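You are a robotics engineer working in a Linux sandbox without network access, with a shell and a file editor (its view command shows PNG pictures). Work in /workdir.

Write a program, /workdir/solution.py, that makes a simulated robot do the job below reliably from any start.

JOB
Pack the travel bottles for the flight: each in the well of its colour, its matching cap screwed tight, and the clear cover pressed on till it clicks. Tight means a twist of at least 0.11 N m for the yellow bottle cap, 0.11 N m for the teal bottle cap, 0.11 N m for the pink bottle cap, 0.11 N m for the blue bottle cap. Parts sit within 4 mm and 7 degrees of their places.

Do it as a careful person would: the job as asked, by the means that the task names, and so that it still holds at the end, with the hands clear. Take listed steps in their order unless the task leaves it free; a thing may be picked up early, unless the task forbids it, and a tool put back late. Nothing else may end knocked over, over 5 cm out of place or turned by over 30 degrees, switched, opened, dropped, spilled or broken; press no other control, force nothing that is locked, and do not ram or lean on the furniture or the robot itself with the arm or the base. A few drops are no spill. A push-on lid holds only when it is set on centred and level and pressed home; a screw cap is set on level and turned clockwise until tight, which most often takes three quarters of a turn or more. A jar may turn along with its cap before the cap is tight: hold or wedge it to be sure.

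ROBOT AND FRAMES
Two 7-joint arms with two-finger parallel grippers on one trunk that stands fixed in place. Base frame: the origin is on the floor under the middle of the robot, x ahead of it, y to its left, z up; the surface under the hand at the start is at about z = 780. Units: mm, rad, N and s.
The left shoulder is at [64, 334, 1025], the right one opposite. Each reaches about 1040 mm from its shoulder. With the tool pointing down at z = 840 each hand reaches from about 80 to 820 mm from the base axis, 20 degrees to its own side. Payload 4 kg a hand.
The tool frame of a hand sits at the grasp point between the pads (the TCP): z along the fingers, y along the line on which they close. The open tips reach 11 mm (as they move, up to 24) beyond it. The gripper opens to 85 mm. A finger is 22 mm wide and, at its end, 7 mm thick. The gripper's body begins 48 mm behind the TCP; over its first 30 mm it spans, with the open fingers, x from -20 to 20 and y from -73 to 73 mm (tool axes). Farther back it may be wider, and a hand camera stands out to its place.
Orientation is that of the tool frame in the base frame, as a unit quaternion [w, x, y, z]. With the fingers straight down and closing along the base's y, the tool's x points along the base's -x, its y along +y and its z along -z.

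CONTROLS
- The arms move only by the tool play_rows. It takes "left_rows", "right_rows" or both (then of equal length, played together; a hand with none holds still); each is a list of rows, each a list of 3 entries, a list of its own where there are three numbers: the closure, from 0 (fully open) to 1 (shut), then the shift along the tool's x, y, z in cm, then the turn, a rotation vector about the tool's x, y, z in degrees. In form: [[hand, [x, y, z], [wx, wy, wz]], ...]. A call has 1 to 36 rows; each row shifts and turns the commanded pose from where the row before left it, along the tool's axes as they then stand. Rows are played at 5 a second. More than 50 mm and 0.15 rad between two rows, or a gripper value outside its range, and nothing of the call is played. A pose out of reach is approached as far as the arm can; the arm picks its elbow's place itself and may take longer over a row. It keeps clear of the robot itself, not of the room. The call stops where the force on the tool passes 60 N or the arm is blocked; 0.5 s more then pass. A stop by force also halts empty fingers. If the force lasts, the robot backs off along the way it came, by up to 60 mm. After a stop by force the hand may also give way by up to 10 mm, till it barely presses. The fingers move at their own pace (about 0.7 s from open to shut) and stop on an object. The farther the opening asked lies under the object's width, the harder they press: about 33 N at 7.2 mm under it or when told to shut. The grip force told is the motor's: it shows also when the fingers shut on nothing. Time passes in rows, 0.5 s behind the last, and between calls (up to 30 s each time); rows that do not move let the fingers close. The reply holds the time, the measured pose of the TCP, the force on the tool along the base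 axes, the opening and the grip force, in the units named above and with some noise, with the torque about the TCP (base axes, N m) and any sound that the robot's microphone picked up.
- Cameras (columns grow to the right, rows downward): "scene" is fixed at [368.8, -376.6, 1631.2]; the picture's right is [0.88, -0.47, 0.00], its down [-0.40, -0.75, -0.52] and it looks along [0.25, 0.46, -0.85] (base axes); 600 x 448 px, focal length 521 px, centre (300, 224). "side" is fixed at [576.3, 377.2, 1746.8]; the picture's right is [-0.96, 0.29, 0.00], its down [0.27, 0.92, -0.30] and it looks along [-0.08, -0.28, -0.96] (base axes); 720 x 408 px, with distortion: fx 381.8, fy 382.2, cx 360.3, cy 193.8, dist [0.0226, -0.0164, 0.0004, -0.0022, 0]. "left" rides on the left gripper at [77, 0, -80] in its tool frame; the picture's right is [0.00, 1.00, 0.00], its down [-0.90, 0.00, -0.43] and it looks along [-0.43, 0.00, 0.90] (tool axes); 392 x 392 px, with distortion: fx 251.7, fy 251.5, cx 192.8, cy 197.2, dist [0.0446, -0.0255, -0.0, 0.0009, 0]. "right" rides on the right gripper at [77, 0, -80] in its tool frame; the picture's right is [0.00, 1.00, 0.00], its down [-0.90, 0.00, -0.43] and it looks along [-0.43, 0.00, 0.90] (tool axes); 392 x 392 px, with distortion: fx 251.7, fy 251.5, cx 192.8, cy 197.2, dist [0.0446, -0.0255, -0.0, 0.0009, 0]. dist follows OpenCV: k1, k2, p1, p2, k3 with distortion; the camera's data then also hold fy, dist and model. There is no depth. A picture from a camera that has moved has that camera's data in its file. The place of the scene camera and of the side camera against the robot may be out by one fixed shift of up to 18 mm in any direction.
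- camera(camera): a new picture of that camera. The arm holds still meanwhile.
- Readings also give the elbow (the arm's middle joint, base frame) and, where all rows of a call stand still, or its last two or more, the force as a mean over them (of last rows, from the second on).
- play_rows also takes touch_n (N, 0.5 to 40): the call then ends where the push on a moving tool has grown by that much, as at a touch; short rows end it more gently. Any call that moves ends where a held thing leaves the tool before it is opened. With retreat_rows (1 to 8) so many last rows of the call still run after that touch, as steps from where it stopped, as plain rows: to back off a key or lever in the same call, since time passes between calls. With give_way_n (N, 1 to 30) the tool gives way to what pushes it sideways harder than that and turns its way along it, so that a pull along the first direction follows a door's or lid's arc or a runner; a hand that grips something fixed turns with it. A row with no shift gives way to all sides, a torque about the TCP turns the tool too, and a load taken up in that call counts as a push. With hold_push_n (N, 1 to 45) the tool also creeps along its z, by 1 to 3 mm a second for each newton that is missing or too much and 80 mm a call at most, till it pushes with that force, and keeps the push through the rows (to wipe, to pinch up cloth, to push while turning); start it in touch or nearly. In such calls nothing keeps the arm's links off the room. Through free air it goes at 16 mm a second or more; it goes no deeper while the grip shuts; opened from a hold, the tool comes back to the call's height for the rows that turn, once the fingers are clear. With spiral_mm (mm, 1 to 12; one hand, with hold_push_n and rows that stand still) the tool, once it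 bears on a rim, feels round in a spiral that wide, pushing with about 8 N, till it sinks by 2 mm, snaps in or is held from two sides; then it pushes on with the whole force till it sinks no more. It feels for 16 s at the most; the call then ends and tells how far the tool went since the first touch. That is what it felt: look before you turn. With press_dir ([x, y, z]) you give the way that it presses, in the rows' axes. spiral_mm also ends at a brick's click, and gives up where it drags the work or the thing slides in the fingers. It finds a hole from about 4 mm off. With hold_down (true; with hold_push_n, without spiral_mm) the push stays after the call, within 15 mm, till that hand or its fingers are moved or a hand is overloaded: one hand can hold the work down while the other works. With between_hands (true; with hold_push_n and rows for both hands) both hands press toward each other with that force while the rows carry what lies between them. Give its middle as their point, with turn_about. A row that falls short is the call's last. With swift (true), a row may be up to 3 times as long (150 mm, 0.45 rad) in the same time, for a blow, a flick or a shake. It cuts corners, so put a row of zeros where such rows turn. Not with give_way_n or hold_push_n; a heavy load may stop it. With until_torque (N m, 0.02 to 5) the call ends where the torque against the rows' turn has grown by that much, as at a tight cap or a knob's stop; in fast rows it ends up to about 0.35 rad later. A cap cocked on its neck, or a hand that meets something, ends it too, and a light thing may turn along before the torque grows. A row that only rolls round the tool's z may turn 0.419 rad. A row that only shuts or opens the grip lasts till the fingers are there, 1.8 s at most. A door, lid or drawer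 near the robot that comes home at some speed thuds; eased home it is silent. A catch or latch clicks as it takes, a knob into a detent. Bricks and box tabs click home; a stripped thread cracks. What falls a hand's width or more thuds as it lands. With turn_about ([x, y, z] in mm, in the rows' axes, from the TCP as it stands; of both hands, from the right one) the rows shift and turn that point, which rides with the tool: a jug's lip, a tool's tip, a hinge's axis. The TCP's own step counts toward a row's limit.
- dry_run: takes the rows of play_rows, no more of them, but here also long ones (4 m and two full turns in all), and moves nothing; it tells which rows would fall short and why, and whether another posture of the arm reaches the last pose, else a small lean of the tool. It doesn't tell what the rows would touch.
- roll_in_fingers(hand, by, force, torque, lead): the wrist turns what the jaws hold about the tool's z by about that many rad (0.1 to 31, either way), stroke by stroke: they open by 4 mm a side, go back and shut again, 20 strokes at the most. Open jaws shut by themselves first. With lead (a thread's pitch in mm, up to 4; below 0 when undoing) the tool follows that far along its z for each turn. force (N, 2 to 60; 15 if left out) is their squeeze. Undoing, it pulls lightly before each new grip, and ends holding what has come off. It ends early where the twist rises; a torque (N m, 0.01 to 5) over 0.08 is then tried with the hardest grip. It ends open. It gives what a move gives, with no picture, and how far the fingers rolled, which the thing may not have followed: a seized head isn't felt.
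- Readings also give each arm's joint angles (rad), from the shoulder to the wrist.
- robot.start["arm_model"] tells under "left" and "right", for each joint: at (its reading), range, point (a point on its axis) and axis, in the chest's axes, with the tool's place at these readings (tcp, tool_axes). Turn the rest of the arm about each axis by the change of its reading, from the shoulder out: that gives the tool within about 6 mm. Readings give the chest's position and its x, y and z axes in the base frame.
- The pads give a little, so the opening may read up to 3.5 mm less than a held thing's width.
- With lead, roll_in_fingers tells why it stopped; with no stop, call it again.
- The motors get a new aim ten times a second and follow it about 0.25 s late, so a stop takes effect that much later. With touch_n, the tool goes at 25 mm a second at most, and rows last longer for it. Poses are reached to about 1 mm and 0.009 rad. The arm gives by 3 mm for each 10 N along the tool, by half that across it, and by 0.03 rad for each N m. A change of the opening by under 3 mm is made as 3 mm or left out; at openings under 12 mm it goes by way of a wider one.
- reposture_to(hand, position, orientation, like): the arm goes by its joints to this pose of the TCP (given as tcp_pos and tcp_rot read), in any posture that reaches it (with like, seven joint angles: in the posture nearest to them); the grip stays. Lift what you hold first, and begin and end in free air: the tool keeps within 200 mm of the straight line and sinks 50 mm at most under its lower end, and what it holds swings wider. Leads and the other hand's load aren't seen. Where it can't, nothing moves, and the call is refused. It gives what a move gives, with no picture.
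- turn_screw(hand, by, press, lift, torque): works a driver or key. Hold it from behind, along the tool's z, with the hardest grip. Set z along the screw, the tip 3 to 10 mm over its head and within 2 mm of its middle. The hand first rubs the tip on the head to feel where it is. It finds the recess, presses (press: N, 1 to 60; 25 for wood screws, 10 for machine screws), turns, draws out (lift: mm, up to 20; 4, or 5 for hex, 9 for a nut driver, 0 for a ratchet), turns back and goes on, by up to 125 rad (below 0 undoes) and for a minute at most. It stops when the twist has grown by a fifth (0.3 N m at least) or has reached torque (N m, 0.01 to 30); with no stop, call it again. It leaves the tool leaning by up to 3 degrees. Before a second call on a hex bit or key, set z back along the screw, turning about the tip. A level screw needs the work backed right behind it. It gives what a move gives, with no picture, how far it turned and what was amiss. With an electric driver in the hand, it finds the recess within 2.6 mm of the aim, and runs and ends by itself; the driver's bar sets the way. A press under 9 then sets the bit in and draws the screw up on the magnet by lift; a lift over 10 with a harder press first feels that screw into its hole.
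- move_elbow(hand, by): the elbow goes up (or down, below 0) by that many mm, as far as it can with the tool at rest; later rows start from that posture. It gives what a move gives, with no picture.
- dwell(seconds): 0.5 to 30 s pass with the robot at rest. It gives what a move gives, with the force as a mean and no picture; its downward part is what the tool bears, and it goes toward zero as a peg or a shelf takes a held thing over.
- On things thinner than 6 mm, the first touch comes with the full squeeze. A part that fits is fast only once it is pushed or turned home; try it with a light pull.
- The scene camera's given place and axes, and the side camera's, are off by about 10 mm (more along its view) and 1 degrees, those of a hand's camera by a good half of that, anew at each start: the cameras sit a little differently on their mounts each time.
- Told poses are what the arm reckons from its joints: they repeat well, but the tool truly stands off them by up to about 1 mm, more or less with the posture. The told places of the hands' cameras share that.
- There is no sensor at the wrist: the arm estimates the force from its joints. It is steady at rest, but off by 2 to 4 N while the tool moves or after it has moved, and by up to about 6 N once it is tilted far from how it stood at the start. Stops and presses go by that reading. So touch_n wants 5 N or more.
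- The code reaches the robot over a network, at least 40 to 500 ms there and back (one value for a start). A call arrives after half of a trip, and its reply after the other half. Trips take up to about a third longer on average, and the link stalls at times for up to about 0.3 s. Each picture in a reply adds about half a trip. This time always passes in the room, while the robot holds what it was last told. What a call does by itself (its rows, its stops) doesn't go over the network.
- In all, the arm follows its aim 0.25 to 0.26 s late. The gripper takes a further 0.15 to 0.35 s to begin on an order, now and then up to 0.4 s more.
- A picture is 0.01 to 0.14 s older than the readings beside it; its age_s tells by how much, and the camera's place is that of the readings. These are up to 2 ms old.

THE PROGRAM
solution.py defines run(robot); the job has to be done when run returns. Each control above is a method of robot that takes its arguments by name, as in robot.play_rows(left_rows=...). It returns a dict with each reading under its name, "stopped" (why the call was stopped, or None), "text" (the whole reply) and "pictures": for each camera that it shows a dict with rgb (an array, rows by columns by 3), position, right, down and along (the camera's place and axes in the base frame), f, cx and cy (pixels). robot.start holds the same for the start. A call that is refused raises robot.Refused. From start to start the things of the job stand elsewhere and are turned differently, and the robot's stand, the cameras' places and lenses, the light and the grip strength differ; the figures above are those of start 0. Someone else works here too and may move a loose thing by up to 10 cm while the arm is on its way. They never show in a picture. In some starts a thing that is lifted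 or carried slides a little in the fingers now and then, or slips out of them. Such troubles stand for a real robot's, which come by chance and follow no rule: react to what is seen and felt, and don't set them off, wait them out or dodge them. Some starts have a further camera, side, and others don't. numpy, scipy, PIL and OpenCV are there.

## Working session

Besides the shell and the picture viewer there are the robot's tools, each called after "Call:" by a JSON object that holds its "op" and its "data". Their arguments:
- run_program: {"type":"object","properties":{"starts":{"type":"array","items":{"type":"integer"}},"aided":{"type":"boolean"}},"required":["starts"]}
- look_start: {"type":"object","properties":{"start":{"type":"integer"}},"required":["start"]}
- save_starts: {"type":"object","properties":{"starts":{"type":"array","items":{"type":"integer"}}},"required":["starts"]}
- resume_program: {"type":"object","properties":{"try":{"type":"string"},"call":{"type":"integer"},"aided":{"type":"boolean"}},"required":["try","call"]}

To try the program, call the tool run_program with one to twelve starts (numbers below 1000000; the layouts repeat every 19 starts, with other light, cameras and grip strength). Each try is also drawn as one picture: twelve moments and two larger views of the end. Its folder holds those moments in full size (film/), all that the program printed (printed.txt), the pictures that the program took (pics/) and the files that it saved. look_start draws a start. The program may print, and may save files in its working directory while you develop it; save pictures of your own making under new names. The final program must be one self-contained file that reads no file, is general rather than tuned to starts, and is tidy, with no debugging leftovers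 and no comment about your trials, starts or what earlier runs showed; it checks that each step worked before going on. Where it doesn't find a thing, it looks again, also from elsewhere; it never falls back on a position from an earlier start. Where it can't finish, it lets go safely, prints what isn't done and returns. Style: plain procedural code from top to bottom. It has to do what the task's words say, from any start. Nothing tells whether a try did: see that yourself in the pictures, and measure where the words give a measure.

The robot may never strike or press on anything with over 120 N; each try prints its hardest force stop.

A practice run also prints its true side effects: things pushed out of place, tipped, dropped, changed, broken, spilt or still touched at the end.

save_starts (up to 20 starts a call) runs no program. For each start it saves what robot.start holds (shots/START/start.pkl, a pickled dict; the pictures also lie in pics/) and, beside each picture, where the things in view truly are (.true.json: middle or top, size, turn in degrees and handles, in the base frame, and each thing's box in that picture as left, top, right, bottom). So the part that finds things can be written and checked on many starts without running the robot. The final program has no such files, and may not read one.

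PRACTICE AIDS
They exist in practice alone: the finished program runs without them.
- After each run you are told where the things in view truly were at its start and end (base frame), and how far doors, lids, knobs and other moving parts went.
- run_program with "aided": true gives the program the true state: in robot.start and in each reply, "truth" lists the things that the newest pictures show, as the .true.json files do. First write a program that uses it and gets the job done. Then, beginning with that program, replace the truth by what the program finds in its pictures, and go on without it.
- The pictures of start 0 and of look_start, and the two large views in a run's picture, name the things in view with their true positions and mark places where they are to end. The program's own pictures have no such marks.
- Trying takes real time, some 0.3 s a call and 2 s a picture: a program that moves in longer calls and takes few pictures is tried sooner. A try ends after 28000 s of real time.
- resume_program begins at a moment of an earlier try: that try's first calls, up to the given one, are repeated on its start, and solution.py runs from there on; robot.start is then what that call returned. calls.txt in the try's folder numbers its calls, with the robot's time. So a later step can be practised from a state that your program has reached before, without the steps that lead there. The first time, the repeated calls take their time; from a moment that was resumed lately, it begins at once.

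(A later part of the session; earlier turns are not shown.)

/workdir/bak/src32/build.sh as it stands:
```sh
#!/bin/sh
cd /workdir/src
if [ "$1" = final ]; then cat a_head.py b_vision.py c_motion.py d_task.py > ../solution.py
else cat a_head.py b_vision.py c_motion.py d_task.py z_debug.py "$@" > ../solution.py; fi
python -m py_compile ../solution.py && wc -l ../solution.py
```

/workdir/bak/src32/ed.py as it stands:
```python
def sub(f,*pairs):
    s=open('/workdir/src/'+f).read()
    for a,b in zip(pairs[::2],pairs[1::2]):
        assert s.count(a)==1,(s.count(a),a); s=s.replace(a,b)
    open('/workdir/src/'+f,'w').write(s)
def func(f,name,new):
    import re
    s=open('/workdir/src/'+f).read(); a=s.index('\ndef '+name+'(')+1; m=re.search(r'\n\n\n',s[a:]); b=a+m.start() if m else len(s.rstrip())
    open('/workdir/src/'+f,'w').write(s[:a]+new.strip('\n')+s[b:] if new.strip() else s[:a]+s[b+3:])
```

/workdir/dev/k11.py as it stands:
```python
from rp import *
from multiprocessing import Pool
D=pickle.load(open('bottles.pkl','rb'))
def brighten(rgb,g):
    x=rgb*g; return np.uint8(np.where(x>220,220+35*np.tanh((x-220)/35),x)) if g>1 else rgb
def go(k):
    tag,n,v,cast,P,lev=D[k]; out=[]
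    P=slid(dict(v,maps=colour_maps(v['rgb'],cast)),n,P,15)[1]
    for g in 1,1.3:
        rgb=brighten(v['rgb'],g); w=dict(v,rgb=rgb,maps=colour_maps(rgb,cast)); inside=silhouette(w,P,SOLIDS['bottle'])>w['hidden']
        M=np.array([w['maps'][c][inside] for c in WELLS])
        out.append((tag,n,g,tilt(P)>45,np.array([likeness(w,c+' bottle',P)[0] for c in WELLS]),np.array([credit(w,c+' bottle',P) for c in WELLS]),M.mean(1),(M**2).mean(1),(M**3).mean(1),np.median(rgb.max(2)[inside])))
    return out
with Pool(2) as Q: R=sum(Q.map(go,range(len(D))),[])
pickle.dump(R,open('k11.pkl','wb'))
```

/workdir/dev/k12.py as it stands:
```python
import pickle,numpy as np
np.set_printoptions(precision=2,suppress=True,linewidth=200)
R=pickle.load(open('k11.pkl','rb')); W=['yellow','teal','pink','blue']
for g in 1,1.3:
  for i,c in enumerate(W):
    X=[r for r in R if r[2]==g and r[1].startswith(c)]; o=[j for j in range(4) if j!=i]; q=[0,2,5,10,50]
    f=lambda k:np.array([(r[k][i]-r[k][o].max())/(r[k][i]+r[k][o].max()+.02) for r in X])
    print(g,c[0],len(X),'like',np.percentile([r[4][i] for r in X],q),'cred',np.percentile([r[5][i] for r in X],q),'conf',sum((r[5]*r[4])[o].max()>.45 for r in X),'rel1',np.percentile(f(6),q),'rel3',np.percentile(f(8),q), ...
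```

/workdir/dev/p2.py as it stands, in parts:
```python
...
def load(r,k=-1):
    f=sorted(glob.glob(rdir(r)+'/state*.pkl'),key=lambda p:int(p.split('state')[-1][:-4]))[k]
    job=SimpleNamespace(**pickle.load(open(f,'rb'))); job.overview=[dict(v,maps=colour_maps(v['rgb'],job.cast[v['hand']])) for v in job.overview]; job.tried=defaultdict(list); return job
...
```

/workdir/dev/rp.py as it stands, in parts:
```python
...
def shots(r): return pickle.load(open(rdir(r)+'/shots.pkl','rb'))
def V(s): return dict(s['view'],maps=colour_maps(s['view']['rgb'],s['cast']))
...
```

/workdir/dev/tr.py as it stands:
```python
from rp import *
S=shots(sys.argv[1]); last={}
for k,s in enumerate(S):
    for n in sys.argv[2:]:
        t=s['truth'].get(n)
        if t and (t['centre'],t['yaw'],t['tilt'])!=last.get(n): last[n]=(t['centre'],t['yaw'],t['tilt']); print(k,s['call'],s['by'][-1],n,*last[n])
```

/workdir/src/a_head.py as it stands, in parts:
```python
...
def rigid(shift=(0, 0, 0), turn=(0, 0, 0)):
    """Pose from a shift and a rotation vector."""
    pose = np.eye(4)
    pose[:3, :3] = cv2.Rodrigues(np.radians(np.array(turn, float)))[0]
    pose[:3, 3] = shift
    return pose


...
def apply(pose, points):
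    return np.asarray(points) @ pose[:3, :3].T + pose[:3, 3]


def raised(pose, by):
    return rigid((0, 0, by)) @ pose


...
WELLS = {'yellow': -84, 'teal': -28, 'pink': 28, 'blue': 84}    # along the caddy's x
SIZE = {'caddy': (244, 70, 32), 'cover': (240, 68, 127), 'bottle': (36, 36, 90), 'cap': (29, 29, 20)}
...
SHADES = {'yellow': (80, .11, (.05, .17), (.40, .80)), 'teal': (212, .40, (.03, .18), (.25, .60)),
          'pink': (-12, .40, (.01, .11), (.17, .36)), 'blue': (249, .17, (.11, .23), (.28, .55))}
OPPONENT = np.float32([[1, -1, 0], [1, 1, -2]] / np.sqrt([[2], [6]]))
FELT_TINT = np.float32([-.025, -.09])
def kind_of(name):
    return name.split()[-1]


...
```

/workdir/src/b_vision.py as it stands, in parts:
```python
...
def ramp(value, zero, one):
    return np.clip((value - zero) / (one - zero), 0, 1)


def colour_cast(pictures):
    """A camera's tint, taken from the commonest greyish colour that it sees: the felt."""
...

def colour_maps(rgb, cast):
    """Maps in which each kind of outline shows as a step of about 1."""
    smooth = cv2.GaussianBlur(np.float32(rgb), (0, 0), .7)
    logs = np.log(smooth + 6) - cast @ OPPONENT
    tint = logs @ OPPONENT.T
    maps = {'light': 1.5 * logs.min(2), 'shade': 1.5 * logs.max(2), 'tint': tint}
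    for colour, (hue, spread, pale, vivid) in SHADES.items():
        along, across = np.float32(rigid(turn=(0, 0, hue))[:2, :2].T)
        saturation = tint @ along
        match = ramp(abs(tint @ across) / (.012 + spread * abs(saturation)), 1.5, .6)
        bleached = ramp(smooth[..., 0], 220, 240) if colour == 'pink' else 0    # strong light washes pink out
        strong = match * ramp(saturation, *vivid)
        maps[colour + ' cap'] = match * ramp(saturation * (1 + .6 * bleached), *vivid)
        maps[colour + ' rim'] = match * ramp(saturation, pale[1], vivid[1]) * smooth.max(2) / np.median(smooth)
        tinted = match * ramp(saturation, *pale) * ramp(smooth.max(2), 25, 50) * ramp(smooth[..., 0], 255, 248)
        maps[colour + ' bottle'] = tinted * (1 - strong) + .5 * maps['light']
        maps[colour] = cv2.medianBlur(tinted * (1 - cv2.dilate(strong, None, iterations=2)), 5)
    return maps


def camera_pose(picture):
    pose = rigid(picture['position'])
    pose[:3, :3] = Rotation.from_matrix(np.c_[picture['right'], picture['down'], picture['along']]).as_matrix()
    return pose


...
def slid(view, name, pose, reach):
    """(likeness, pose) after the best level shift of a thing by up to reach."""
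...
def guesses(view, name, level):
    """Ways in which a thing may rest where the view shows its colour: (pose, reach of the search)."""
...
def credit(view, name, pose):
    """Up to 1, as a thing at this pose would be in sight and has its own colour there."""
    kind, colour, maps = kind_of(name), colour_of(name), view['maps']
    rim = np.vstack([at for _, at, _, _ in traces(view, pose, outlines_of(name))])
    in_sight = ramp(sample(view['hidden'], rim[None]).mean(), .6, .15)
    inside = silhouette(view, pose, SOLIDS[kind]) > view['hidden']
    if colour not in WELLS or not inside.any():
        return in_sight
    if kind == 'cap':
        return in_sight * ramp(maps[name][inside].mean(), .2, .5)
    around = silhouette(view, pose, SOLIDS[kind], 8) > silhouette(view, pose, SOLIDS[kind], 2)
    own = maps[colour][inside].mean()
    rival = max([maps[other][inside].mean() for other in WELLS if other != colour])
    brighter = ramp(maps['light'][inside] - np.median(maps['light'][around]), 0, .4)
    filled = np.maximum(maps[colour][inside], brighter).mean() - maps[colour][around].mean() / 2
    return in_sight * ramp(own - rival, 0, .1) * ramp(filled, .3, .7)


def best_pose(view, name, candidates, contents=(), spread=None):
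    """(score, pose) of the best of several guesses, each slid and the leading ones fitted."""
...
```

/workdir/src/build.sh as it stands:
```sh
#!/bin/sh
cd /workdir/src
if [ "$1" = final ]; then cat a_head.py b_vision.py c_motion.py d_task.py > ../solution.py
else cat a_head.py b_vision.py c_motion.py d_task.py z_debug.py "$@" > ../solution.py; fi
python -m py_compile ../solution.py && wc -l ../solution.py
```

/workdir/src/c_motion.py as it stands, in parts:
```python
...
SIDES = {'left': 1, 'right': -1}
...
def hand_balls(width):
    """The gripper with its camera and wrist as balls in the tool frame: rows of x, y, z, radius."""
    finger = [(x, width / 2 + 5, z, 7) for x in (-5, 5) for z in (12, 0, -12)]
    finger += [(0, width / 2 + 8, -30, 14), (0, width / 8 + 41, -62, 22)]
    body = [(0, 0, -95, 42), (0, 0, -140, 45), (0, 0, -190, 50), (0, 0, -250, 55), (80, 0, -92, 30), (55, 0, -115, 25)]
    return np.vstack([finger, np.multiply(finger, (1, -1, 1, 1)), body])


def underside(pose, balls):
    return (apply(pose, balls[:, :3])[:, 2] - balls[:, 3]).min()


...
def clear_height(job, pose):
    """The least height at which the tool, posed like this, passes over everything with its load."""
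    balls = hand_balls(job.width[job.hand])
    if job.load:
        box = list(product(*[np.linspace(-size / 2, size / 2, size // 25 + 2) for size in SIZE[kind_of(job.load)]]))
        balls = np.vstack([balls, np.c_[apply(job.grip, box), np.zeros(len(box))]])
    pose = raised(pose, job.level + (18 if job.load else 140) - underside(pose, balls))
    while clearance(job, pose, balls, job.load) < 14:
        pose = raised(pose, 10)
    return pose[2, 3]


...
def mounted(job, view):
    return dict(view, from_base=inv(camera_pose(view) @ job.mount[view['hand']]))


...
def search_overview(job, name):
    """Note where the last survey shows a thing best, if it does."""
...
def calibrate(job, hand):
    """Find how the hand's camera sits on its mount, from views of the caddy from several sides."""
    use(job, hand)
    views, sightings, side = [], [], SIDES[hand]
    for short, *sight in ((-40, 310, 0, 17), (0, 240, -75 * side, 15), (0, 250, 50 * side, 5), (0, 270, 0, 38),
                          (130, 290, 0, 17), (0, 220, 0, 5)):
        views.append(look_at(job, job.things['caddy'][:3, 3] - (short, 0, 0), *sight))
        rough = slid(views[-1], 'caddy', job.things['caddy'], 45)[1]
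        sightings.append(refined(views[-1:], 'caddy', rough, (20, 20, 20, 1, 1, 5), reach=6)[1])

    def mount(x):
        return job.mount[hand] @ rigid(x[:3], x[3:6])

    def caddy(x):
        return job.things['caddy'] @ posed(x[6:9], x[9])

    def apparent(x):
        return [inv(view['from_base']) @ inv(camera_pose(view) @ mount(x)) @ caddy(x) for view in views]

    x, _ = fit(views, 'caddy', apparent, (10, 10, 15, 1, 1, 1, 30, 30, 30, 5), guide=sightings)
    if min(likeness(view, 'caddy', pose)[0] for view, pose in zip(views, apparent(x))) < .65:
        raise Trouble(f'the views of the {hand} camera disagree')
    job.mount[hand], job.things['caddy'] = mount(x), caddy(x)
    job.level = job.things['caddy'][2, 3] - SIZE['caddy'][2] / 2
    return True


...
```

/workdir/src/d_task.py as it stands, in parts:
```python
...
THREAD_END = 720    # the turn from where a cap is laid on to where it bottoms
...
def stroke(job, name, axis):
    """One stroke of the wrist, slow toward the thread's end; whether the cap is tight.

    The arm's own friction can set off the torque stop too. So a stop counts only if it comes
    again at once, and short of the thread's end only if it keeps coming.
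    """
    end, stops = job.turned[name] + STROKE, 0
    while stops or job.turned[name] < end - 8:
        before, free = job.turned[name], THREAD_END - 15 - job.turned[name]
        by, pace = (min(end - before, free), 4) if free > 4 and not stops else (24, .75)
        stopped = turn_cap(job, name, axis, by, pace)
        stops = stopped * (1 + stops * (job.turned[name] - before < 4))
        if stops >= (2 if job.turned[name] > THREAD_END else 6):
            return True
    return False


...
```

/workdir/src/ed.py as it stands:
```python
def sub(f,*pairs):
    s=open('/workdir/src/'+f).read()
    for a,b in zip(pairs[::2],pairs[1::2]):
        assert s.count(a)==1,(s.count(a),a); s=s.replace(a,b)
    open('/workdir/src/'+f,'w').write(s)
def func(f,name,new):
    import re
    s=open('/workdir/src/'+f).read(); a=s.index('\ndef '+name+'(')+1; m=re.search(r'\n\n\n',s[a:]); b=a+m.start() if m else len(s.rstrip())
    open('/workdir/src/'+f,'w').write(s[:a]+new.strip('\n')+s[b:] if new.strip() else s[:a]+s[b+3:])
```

```bash
cd /workdir/src; python - <<'E'
from ed import *
func('b_vision.py','colour_maps','''
def colour_maps(rgb, cast):
    """Maps in which each kind of outline shows as a step of about 1."""
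    smooth = cv2.GaussianBlur(np.float32(rgb), (0, 0), .7)
    logs = np.log(smooth + 6) - cast @ OPPONENT
    tint, value = logs @ OPPONENT.T, smooth.max(2)
    maps = {'light': 1.5 * logs.min(2), 'shade': 1.5 * logs.max(2), 'tint': tint}
    allowance = defaultdict(lambda: 1, dict.fromkeys(WASHED_OUT, 1 + .6 * ramp(value, 220, 240)))
    for colour, (hue, spread, pale, vivid) in SHADES.items():
        cap, bottle = colour + ' cap', colour + ' bottle'
        along, across = np.float32(rigid(turn=(0, 0, hue))[:2, :2].T)
        saturation = tint @ along
        match = ramp(abs(tint @ across) / (.012 + spread * abs(saturation)) / allowance[bottle], 1.5, .6)
        strong = match * ramp(saturation, *vivid)
        tinted = match * ramp(saturation * allowance[bottle], *pale)
        tinted *= ramp(value, 25, 50) * ramp(smooth[..., 0], 255, 248)
        maps[cap] = match * ramp(saturation * allowance[cap], *vivid)
        maps[bottle] = tinted * (1 - strong) + .5 * maps['light']
        maps[colour + ' rim'] = match * ramp(saturation, pale[1], vivid[1]) * value / np.median(smooth)
        maps[colour] = cv2.medianBlur(tinted * (1 - cv2.dilate(strong, None, iterations=2)), 5)
    return maps
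''')
sub('a_head.py', "OPPONENT = np.float32", "WASHED_OUT = 'pink cap', 'blue bottle'  # these lose much of their colour in strong light\nOPPONENT = np.float32")
sub('b_vision.py', """    own = maps[colour][inside].mean()
    rival = max([maps[other][inside].mean() for other in WELLS if other != colour])
""", """    own, *rivals = [(maps[one][inside] ** 3).mean() for one in sorted(WELLS, key=lambda one: one != colour)]
""", "ramp(own - rival, 0, .1)", "ramp(own / (own + max(rivals) + .02), .4, .7)")
E
cd ../dev; python k11.py; python k12.py
```

```text
1 y 151 like [0.58 0.8  0.9  0.98 1.  ] cred [0.55 1.   1.   1.   1.  ] conf 0 rel1 [0.84 0.86 0.93 0.96 0.98] rel3 [0.82 0.86 0.91 0.96 0.97] br [181. 227. 240.]
1 t 174 like [0.73 0.84 0.92 0.97 1.  ] cred [0.34 1.   1.   1.   1.  ] conf 0 rel1 [0.57 0.8  0.86 0.91 0.97] rel3 [0.73 0.79 0.91 0.95 0.97] br [184. 229. 243.]
1 p 174 like [0.72 0.8  0.97 0.99 1.  ] cred [1. 1. 1. 1. 1.] conf 0 rel1 [0.94 0.95 0.96 0.96 0.97] rel3 [0.89 0.93 0.94 0.95 0.97] br [194. 220. 239.]
1 b 155 like [0.71 0.89 0.91 0.95 1.  ] cred [0.9 1.  1.  1.  1. ] conf 0 rel1 [0.18 0.4  0.7  0.78 0.96] rel3 [0.61 0.75 0.9  0.94 0.97] br [185. 230. 249.]
1.3 y 151 like [0.12 0.53 0.71 0.91 0.99] cred [0.47 1.   1.   1.   1.  ] conf 0 rel1 [0.65 0.86 0.87 0.92 0.97] rel3 [0.54 0.8  0.83 0.88 0.97] br [234. 254. 254.]
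1.3 t 174 like [0.65 0.76 0.83 0.91 0.99] cred [0.34 0.95 1.   1.   1.  ] conf 0 rel1 [0.51 0.66 0.74 0.81 0.96] rel3 [0.61 0.71 0.76 0.84 0.96] br [237. 254. 254.]
1.3 p 174 like [0.64 0.76 0.89 0.94 0.99] cred [0.66 1.   1.   1.   1.  ] conf 0 rel1 [0.73 0.8  0.87 0.89 0.96] rel3 [0.6  0.72 0.78 0.86 0.95] br [245. 253. 254.]
1.3 b 155 like [0.1  0.54 0.62 0.73 0.97] cred [0.   0.45 0.92 1.   1.  ] conf 0 rel1 [-0.35  0.04  0.17  0.31  0.68] rel3 [-0.08  0.38  0.53  0.67  0.91] br [238. 254. 254.]
```

```bash
cd /workdir/src; python - <<'E'
from ed import *
sub('c_motion.py', """        rough = slid(views[-1], 'caddy', job.things['caddy'], 45)[1]
""", """        depths = [rigid(np.multiply(views[-1]['along'], by)) @ job.things['caddy'] for by in range(-48, 49, 12)]
        _, rough = max((slid(views[-1], 'caddy', pose, 45) for pose in depths), key=lambda result: result[0])
""", """    balls = hand_balls(job.width[job.hand])
    if job.load:
        box = list(product(*[np.linspace(-size / 2, size / 2, size // 25 + 2) for size in SIZE[kind_of(job.load)]]))
        balls = np.vstack([balls, np.c_[apply(job.grip, box), np.zeros(len(box))]])
    pose = raised(pose, job.level + (18 if job.load else 140) - underside(pose, balls))
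""", """    balls, over_board = hand_balls(job.width[job.hand]), 140
    if job.load:
        box = list(product(*[np.linspace(-size / 2, size / 2, size // 25 + 2) for size in SIZE[kind_of(job.load)]]))
        balls = np.vstack([balls, np.c_[apply(job.grip, box), np.zeros(len(box))]])
        over_board = 18 if kind_of(job.load) == 'cap' else 27
    pose = raised(pose, job.level + over_board - underside(pose, balls))
""")
E
cd ../dev; cat > k13.py <<'E'
# replay survey + calibration with added mount errors
import rp
from rp import *
from multiprocessing import Pool
def go(a):
    r,seed=a; S=shots(r); rng=np.random.default_rng(seed+int(r.split('_')[1])*10)
    off={h:rigid(rng.normal(0,(5,5,16))*(seed>0),rng.normal(0,.6,3)*(seed>0)) for h in SIDES}
    def told(s):
        v=V(s); c=camera_pose(v)@inv(off[v['hand']]); return dict(v,position=c[:3,3],right=c[:3,0],down=c[:3,1],along=c[:3,2])
    job=SimpleNamespace(mount=dict.fromkeys(SIDES,np.eye(4)),level=789,things={},inside=[],overview=[told(s) for s in S[:8]])
    rest=[s for s in S if 'calibrate' in s['by']][:12]
    rp.use=lambda *a:None; rp.look_at=lambda job,*a:mounted(job,told(rest.pop(0)))
    t=time.process_time()
    if not rp.search_overview(job,'caddy'): return f'{r} {seed} no caddy'
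    try:
        for h in SIDES: rp.calibrate(job,h)
    except Trouble as e: return f'{r} {seed} {e} {off[h][:3,3]}'
    e=job.things['caddy'][:3,3]-S[10]['truth']['caddy']['centre']
    return f"{r} {seed} z {job.mount['left'][2,3]:.0f} {job.mount['right'][2,3]:.0f} {e} {time.process_time()-t:.0f}s"
with Pool(2) as P: print(*P.map(go,[('38_442',0)]+[(f'38_{s}',k) for s in (81,400,404,410,419,420,422,434,442,449,452,471) for k in (1,2)],1),sep=' | ')
E
time python k13.py
```

```text
38_442 0 z 1 -22 [-2.7  0.4 -2.6] 8s | 38_81 1 z 21 -3 [ 0.3  0.1 -1. ] 8s | 38_81 2 z 17 -7 [ 0.3  0.1 -1. ] 8s | 38_400 1 z -8 9 [ 0.7 -0.8 -1.1] 7s | 38_400 2 z -16 4 [ 0.7 -0.8 -1.1] 8s | 38_404 1 z 11 -0 [-0.  -1.1 -0.2] 8s | 38_404 2 z -21 18 [ 0.  -1.1 -0.2] 8s | 38_410 1 z -7 -5 [ 0.3 -1.2 -0.5] 7s | 38_410 2 z -16 -12 [ 0.3 -1.2 -0.5] 6s | 38_419 1 z 7 4 [-0.  -0.6 -2.2] 8s | 38_419 2 z -4 -3 [-0.  -0.6 -2.1] 8s | 38_420 1 z 10 -22 [-0.5 -0.  -0.6] 8s | 38_420 2 z -14 -17 [-0.5 -0.  -0.7] 8s | 38_422 1 z -8 -16 [ 1.1  1.2 -0.9] 7s | 38_422 2 z 10 -15 [ 1.1  1.2 -0.9] 7s | 38_434 1 z 13 -23 [ 1.  -0.8 -1.3] 8s | 38_434 2 z 11 28 [ 1.  -0.8 -1.3] 8s | 38_442 1 z -3 -39 [-2.7  0.4 -2.6] 8s | 38_442 2 z -10 -63 [-2.7  0.4 -2.6] 8s | 38_449 1 z -19 -16 [ 1.1 -1.2 -0.2] 8s | 38_449 2 z -37 6 [ 1.1 -1.2 -0.2] 7s | 38_452 1 z -18 16 [-0.7 -2.4 -1.9] 9s | 38_452 2 z -4 3 [-0.7 -2.4 -1.9] 9s | 38_471 1 z -8 9 [ 0.9 -0.  -0.6] 9s | 38_471 2 z -9 -42 [ 0.9 -0.  -0.6] 10s
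real	1m54.303s
user	3m24.119s
sys	0m1.760s
```

```bash
cd /workdir/dev; cat > k14.py <<'E'
# survey: best right and best wrong score per thing
import rp
from rp import *
from multiprocessing import Pool
def brighten(rgb,g):
    x=rgb*g; return np.uint8(np.where(x>220,220+35*np.tanh((x-220)/35),x)) if g!=1 else rgb
NAMES=[c+' '+k for k in sys.argv[2].split(',') if k!='cover' for c in WELLS]+['cover']*('cover' in sys.argv[2])
def go(d):
    r=d.split('/')[-1]; S=shots(r); out=[]; g=float(sys.argv[1])
    st=sorted(int(f.split('state')[-1][:-4]) for f in glob.glob(d+'/state*.pkl'))
    if len(st)<4: return []
    j=SimpleNamespace(**pickle.load(open(d+f'/state{st[2]}.pkl','rb')))
    views=[mounted(j,dict(v,rgb=brighten(v['rgb'],g),maps=colour_maps(brighten(v['rgb'],g),j.cast[v['hand']]))) for v in j.overview]
    for n in NAMES:
        t=S[7]['truth'][n]; R=[best_pose(v,n,guesses(v,n,j.level)) for v in views]; R=[(a,p) for a,p in R if p is not None]
        good=max([a for a,p in R if norm(p[:3,3]-t['centre'])<40]+[0]); bad=max([(a,tuple(p[:3,3].round().astype(int).tolist())) for a,p in R if norm(p[:3,3]-t['centre'])>=40]+[(0,)])
        out.append((f"{r[1:3]}_{r[9:]}",n,good,bad))
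    return out
with Pool(2) as P: R=sum(P.map(go,sorted(sum([glob.glob(f'../runs/0{r}_*') for r in sys.argv[3:]],[])),1),[])
np.set_printoptions(precision=2)
for n in NAMES:
    X=[r for r in R if r[1]==n]; print(n,'right',np.sort([r[2] for r in X])[:4],'wrong',np.sort([r[3][0] for r in X])[-4:],[(r[0],r[3][1:]) for r in X if r[3][0]>min(.55,r[2]) or r[2]<.55])
E
time python k14.py 1 bottle,cap,cover 38;  python k14.py 1.25 bottle,cap,cover 38
```

```text
yellow bottle right [0.68 0.78 0.87 0.89] wrong [0.39 0.39 0.42 0.46] []
teal bottle right [0.78 0.82 0.84 0.9 ] wrong [0.07 0.23 0.28 0.29] []
pink bottle right [0.91 0.91 0.92 0.92] wrong [0.   0.   0.   0.27] []
blue bottle right [0.71 0.73 0.84 0.89] wrong [0.3  0.32 0.43 0.47] []
yellow cap right [0.88 0.88 0.88 0.89] wrong [0.29 0.32 0.36 0.44] []
teal cap right [0.87 0.88 0.88 0.88] wrong [0.47 0.54 0.54 0.55] []
pink cap right [0.85 0.85 0.85 0.9 ] wrong [0.47 0.47 0.48 0.5 ] []
blue cap right [0.88 0.88 0.88 0.91] wrong [0.46 0.48 0.49 0.5 ] []
cover right [0.64 0.65 0.73 0.75] wrong [0.35 0.39 0.4  0.4 ] []
yellow bottle right [0.51 0.67 0.78 0.81] wrong [0.42 0.48 0.49 0.54] [('38_422', ((649, -331, 803),))]
teal bottle right [0.68 0.81 0.87 0.87] wrong [0.   0.22 0.28 0.28] []
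pink bottle right [0.78 0.82 0.83 0.88] wrong [0.   0.1  0.18 0.29] []
blue bottle right [0.65 0.68 0.83 0.85] wrong [0.34 0.34 0.45 0.48] []
yellow cap right [0.44 0.87 0.87 0.87] wrong [0.3  0.33 0.34 0.38] [('38_452', ())]
teal cap right [0.87 0.88 0.88 0.88] wrong [0.47 0.53 0.54 0.54] []
pink cap right [0.85 0.85 0.86 0.89] wrong [0.49 0.49 0.51 0.51] []
blue cap right [0.88 0.89 0.89 0.9 ] wrong [0.47 0.48 0.49 0.5 ] []
cover right [0.64 0.66 0.73 0.75] wrong [0.36 0.39 0.4  0.41] []
real	2m42.410s
user	4m50.300s
sys	0m0.535s
```

```bash
cd /workdir/dev; cat turns.py | head -30; ./lg 38_404 215 300 a | grep -E "until_t|lowered|follow yellow cap" | sed "s/{'until_torque': 0.3}//" | cut -c1-120 | head -24
```

```text
import re,sys,glob
for d in sorted(sum((glob.glob('/workdir/runs/%03d_*'%int(a)) for a in sys.argv[1:]),[])):
    out=[]; prev=0
    for l in open(d+'/log.txt'):
        if 'lowered' in l and 'cap' in l or 'STEP' in l and 'cap' in l and not out: out.append([0,[]])
        m=re.search(r'\. [lr] \d+ (\{.*\})? *\[([^\]]*)\]',l)
        if m:
            y=float(m[2].split()[3])
            if 'until' in l:
                out[-1][0]+=prev-y
                if 'stopped' in l: out[-1][1].append(round(out[-1][0]))
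            prev=y
    print(d[-12:],[o[1] for o in out if o[0]])
226 follow yellow cap 0.99 [0.1 -0. -0.9] [435.7 -46.6 789.6] tilt 0.1 yaw -8.1 ERR [0.7 -0.6 -0.4] T0 y-84.0
234 lowered yellow cap [-0.3 -0.3 1.3] 
240 follow yellow cap 1.00 [-0.2 -0.6 0.1] [644.6 -77.9 885.5] tilt 0.0 yaw -0.1 ERR [-1.4 -0.9 -0.5] T0 y-121.0
244 . r 35  [644.8 -77.6 904.8 -40.7 0.2 0.3] w 28.4 F [-0.1 3. 0. ] Mz -0.08 
248 . r 35  [645.2 -77.6 901.6 -40.7 0.2 -0.5] w 28.4 F [0.8 0.5 0.7] Mz -0.07 
252 . r 35  [644.2 -75.9 899.6 -40.2 -0.1 -0.3] w 28.4 F [0.7 0.6 0. ] Mz -0.03 
256 . r 35  [644.6 -76.6 899.5 -40.2 0. 0.1] w 28.4 F [0.5 3.3 0.3] Mz 0.05 
260 . r 35  [645.3 -77.3 898. -40.7 0.3 0.1] w 28.4 F [1.3 2.4 0.1] Mz -0.01 
264 . r 19  [645.6 -77.5 897.8 21.9 -0.4 0.5] w 28.4 F [-0.3 2.2 0.4] Mz -0.09 
265 . r 35  [645. -77. 897.5 6. -0.9 0.2] w 28.4 F [-0.6 2.1 -0.5] Mz -0.08 STOP 25
266 . r 35  [645. -77. 897.5 5. -1.2 0.2] w 28.4 F [-1.2 1.9 1.4] Mz -0.2 STOP 5
270 follow yellow cap 1.00 [-1.3 -0.1 0.1] [643.6 -77.4 879.5] tilt 0.0 yaw -0.1 ERR [-1.4 -1.4 -1.5] T0 y-122.0
288 lowered teal cap [0.1 -0.3 -5.7] 
```

```bash
cd /workdir/dev; python turns.py 38; python tr.py 38_404 "yellow cap" "yellow bottle" | tail -8; python - <<'E'
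from rp import *
# end truth of caps against their bottles: height and the turn since they were laid on
for r in '38_404','38_81','38_410','38_452':
    S=shots(r); out=[]
    for c in WELLS:
        X=[s['truth'] for s in S if s['truth'][c+' cap']['centre'][2] in (885,886,887)] if all(c+' cap' in s['truth'] for s in S) else [s['truth'] for s in S if c+' cap' in s['truth'] and s['truth'][c+' cap']['centre'][2] in (885,886,887)]
        a,b=X[-1],S[-1]['truth']; rel=lambda t:t[c+' cap']['yaw']-t[c+' bottle']['yaw']
        out.append((b[c+' cap']['centre'][2],(rel(a)-rel(b)+180)%360-180+720))
    print(r,out)
E
```

```text
038_start400 []
038_start404 [[720, 721], [707, 724, 724], [712, 723, 724], [206, 727, 728]]
038_start410 [[722, 727, 734, 735], [728, 729], [726, 726], [722, 730, 731]]
038_start419 [[726, 726], [726, 728], [470, 722, 726, 727], [724, 724]]
038_start420 [[705, 737, 739], [714, 723, 723], [727, 727], [267, 289, 316, 328, 386, 708, 716, 717, 729, 729]]
038_start422 [[724, 725], [722, 724], [650, 725, 726], [288, 734, 735]]
038_start434 [[721, 738, 739], [724, 725], [710, 733, 734], [278, 407, 738, 741]]
038_start442 []
038_start449 [[721, 725, 726], [713, 722, 723], [613, 725, 726], [36, 331, 536, 714, 726, 727]]
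038_start452 [[264, 727, 727], [726, 726], [727, 730], [728, 728]]
038_start471 [[104, 724, 726], [468, 719, 728, 728], [733, 735], [31, 722, 723]]
/038_start81 [[114, 719, 729, 730], [88, 724, 724], [722, 729, 729], [256, 714, 716, 723, 724]]
53 270 screw_cap yellow bottle [645.0, -76.0, 842.0] 176.0 0
61 345 screw_cap yellow cap [643.0, -76.0, 881.0] -121.0 0
61 345 screw_cap yellow bottle [643.0, -76.0, 842.0] 176.0 0
64 361 carry yellow cap [643.0, -76.0, 881.0] -122.0 0
68 389 screw_cap yellow cap [643.0, -76.0, 881.0] -121.0 0
69 420 screw_cap yellow cap [643.0, -76.0, 881.0] -122.0 0
74 478 screw_cap yellow cap [644.0, -77.0, 881.0] -122.0 0
74 478 screw_cap yellow bottle [644.0, -77.0, 842.0] 176.0 0
38_404 [(881.0, 717.0), (880.0, 721.0), (880.0, 721.0), (880.0, 720.0)]
38_81 [(880.0, 721.0), (880.0, 721.0), (880.0, 720.0), (880.0, 719.0)]
38_410 [(880.0, 720.0), (880.0, 720.0), (880.0, 721.0), (880.0, 720.0)]
38_452 [(880.0, 720.0), (880.0, 720.0), (880.0, 719.0), (880.0, 721.0)]
```

```bash
cd /workdir/src; python - <<'E'
from ed import *
sub('d_task.py', """So a stop counts only if it comes
    again at once, and short of the thread's end only if it keeps coming.""", """So a stop counts only if it comes
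    again and again with hardly any turn between, and more often still short of the thread's end.""",
"if stops >= (2 if job.turned[name] > THREAD_END else 6):", "if stops >= (4 if job.turned[name] > THREAD_END else 7):")
E
./build.sh; cd ../dev; python - <<'E'
from rp import *
R=[]
for s in range(400,480):
    P=pickle.load(open(f'../shots/{s}/start.pkl','rb'))['pictures']
    for h in SIDES:
        im=P[h]['rgb']; g=np.float32(im[:240]).mean(2)
        noise=np.median(abs(g-cv2.GaussianBlur(g,(0,0),1.5)))/np.median(g); gg=np.float32(im[240:]).mean(2)
        e=lambda sg:np.percentile(abs(cv2.Sobel(cv2.GaussianBlur(gg,(0,0),sg),-1,1,0)),99.7)
        R.append((s,h[0],np.percentile(im[:240].max(2),85),noise*1000,100*e(.3)/e(2),*(colour_cast([P[h]])*100),P[h]['f'],np.percentile(im[:240].min(2),1)))
for k,n in enumerate('bright noise sharp cast0 cast1 f'.split()):
    X=sorted(R,key=lambda r:r[k+2]); print(n,[f'{r[0]}{r[1]}:{r[k+2]:.0f}' for r in X[:4]+[X[80]]+X[-4:]])
E
```

```text
1264 ../solution.py
bright ['433l:144', '436l:144', '414l:151', '430r:156', '454l:193', '407r:246', '416l:246', '407l:255', '452l:255']
noise ['407r:3', '478r:3', '458r:3', '478l:4', '462r:7', '417r:21', '434r:22', '408r:22', '470r:24']
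sharp ['401r:163', '404l:178', '441r:180', '406l:184', '416r:242', '434r:314', '411l:316', '467l:320', '459l:345']
cast0 ['431r:-7', '454r:-6', '435r:-6', '479r:-6', '413l:-1', '422l:6', '422r:6', '467r:7', '462l:9']
cast1 ['461r:-8', '442r:-8', '431r:-7', '479r:-7', '472l:1', '453r:9', '436l:11', '462l:12', '467r:27']
f ['400l:252', '400r:252', '401l:252', '401r:252', '440l:252', '478l:252', '478r:252', '479l:252', '479r:252']
```

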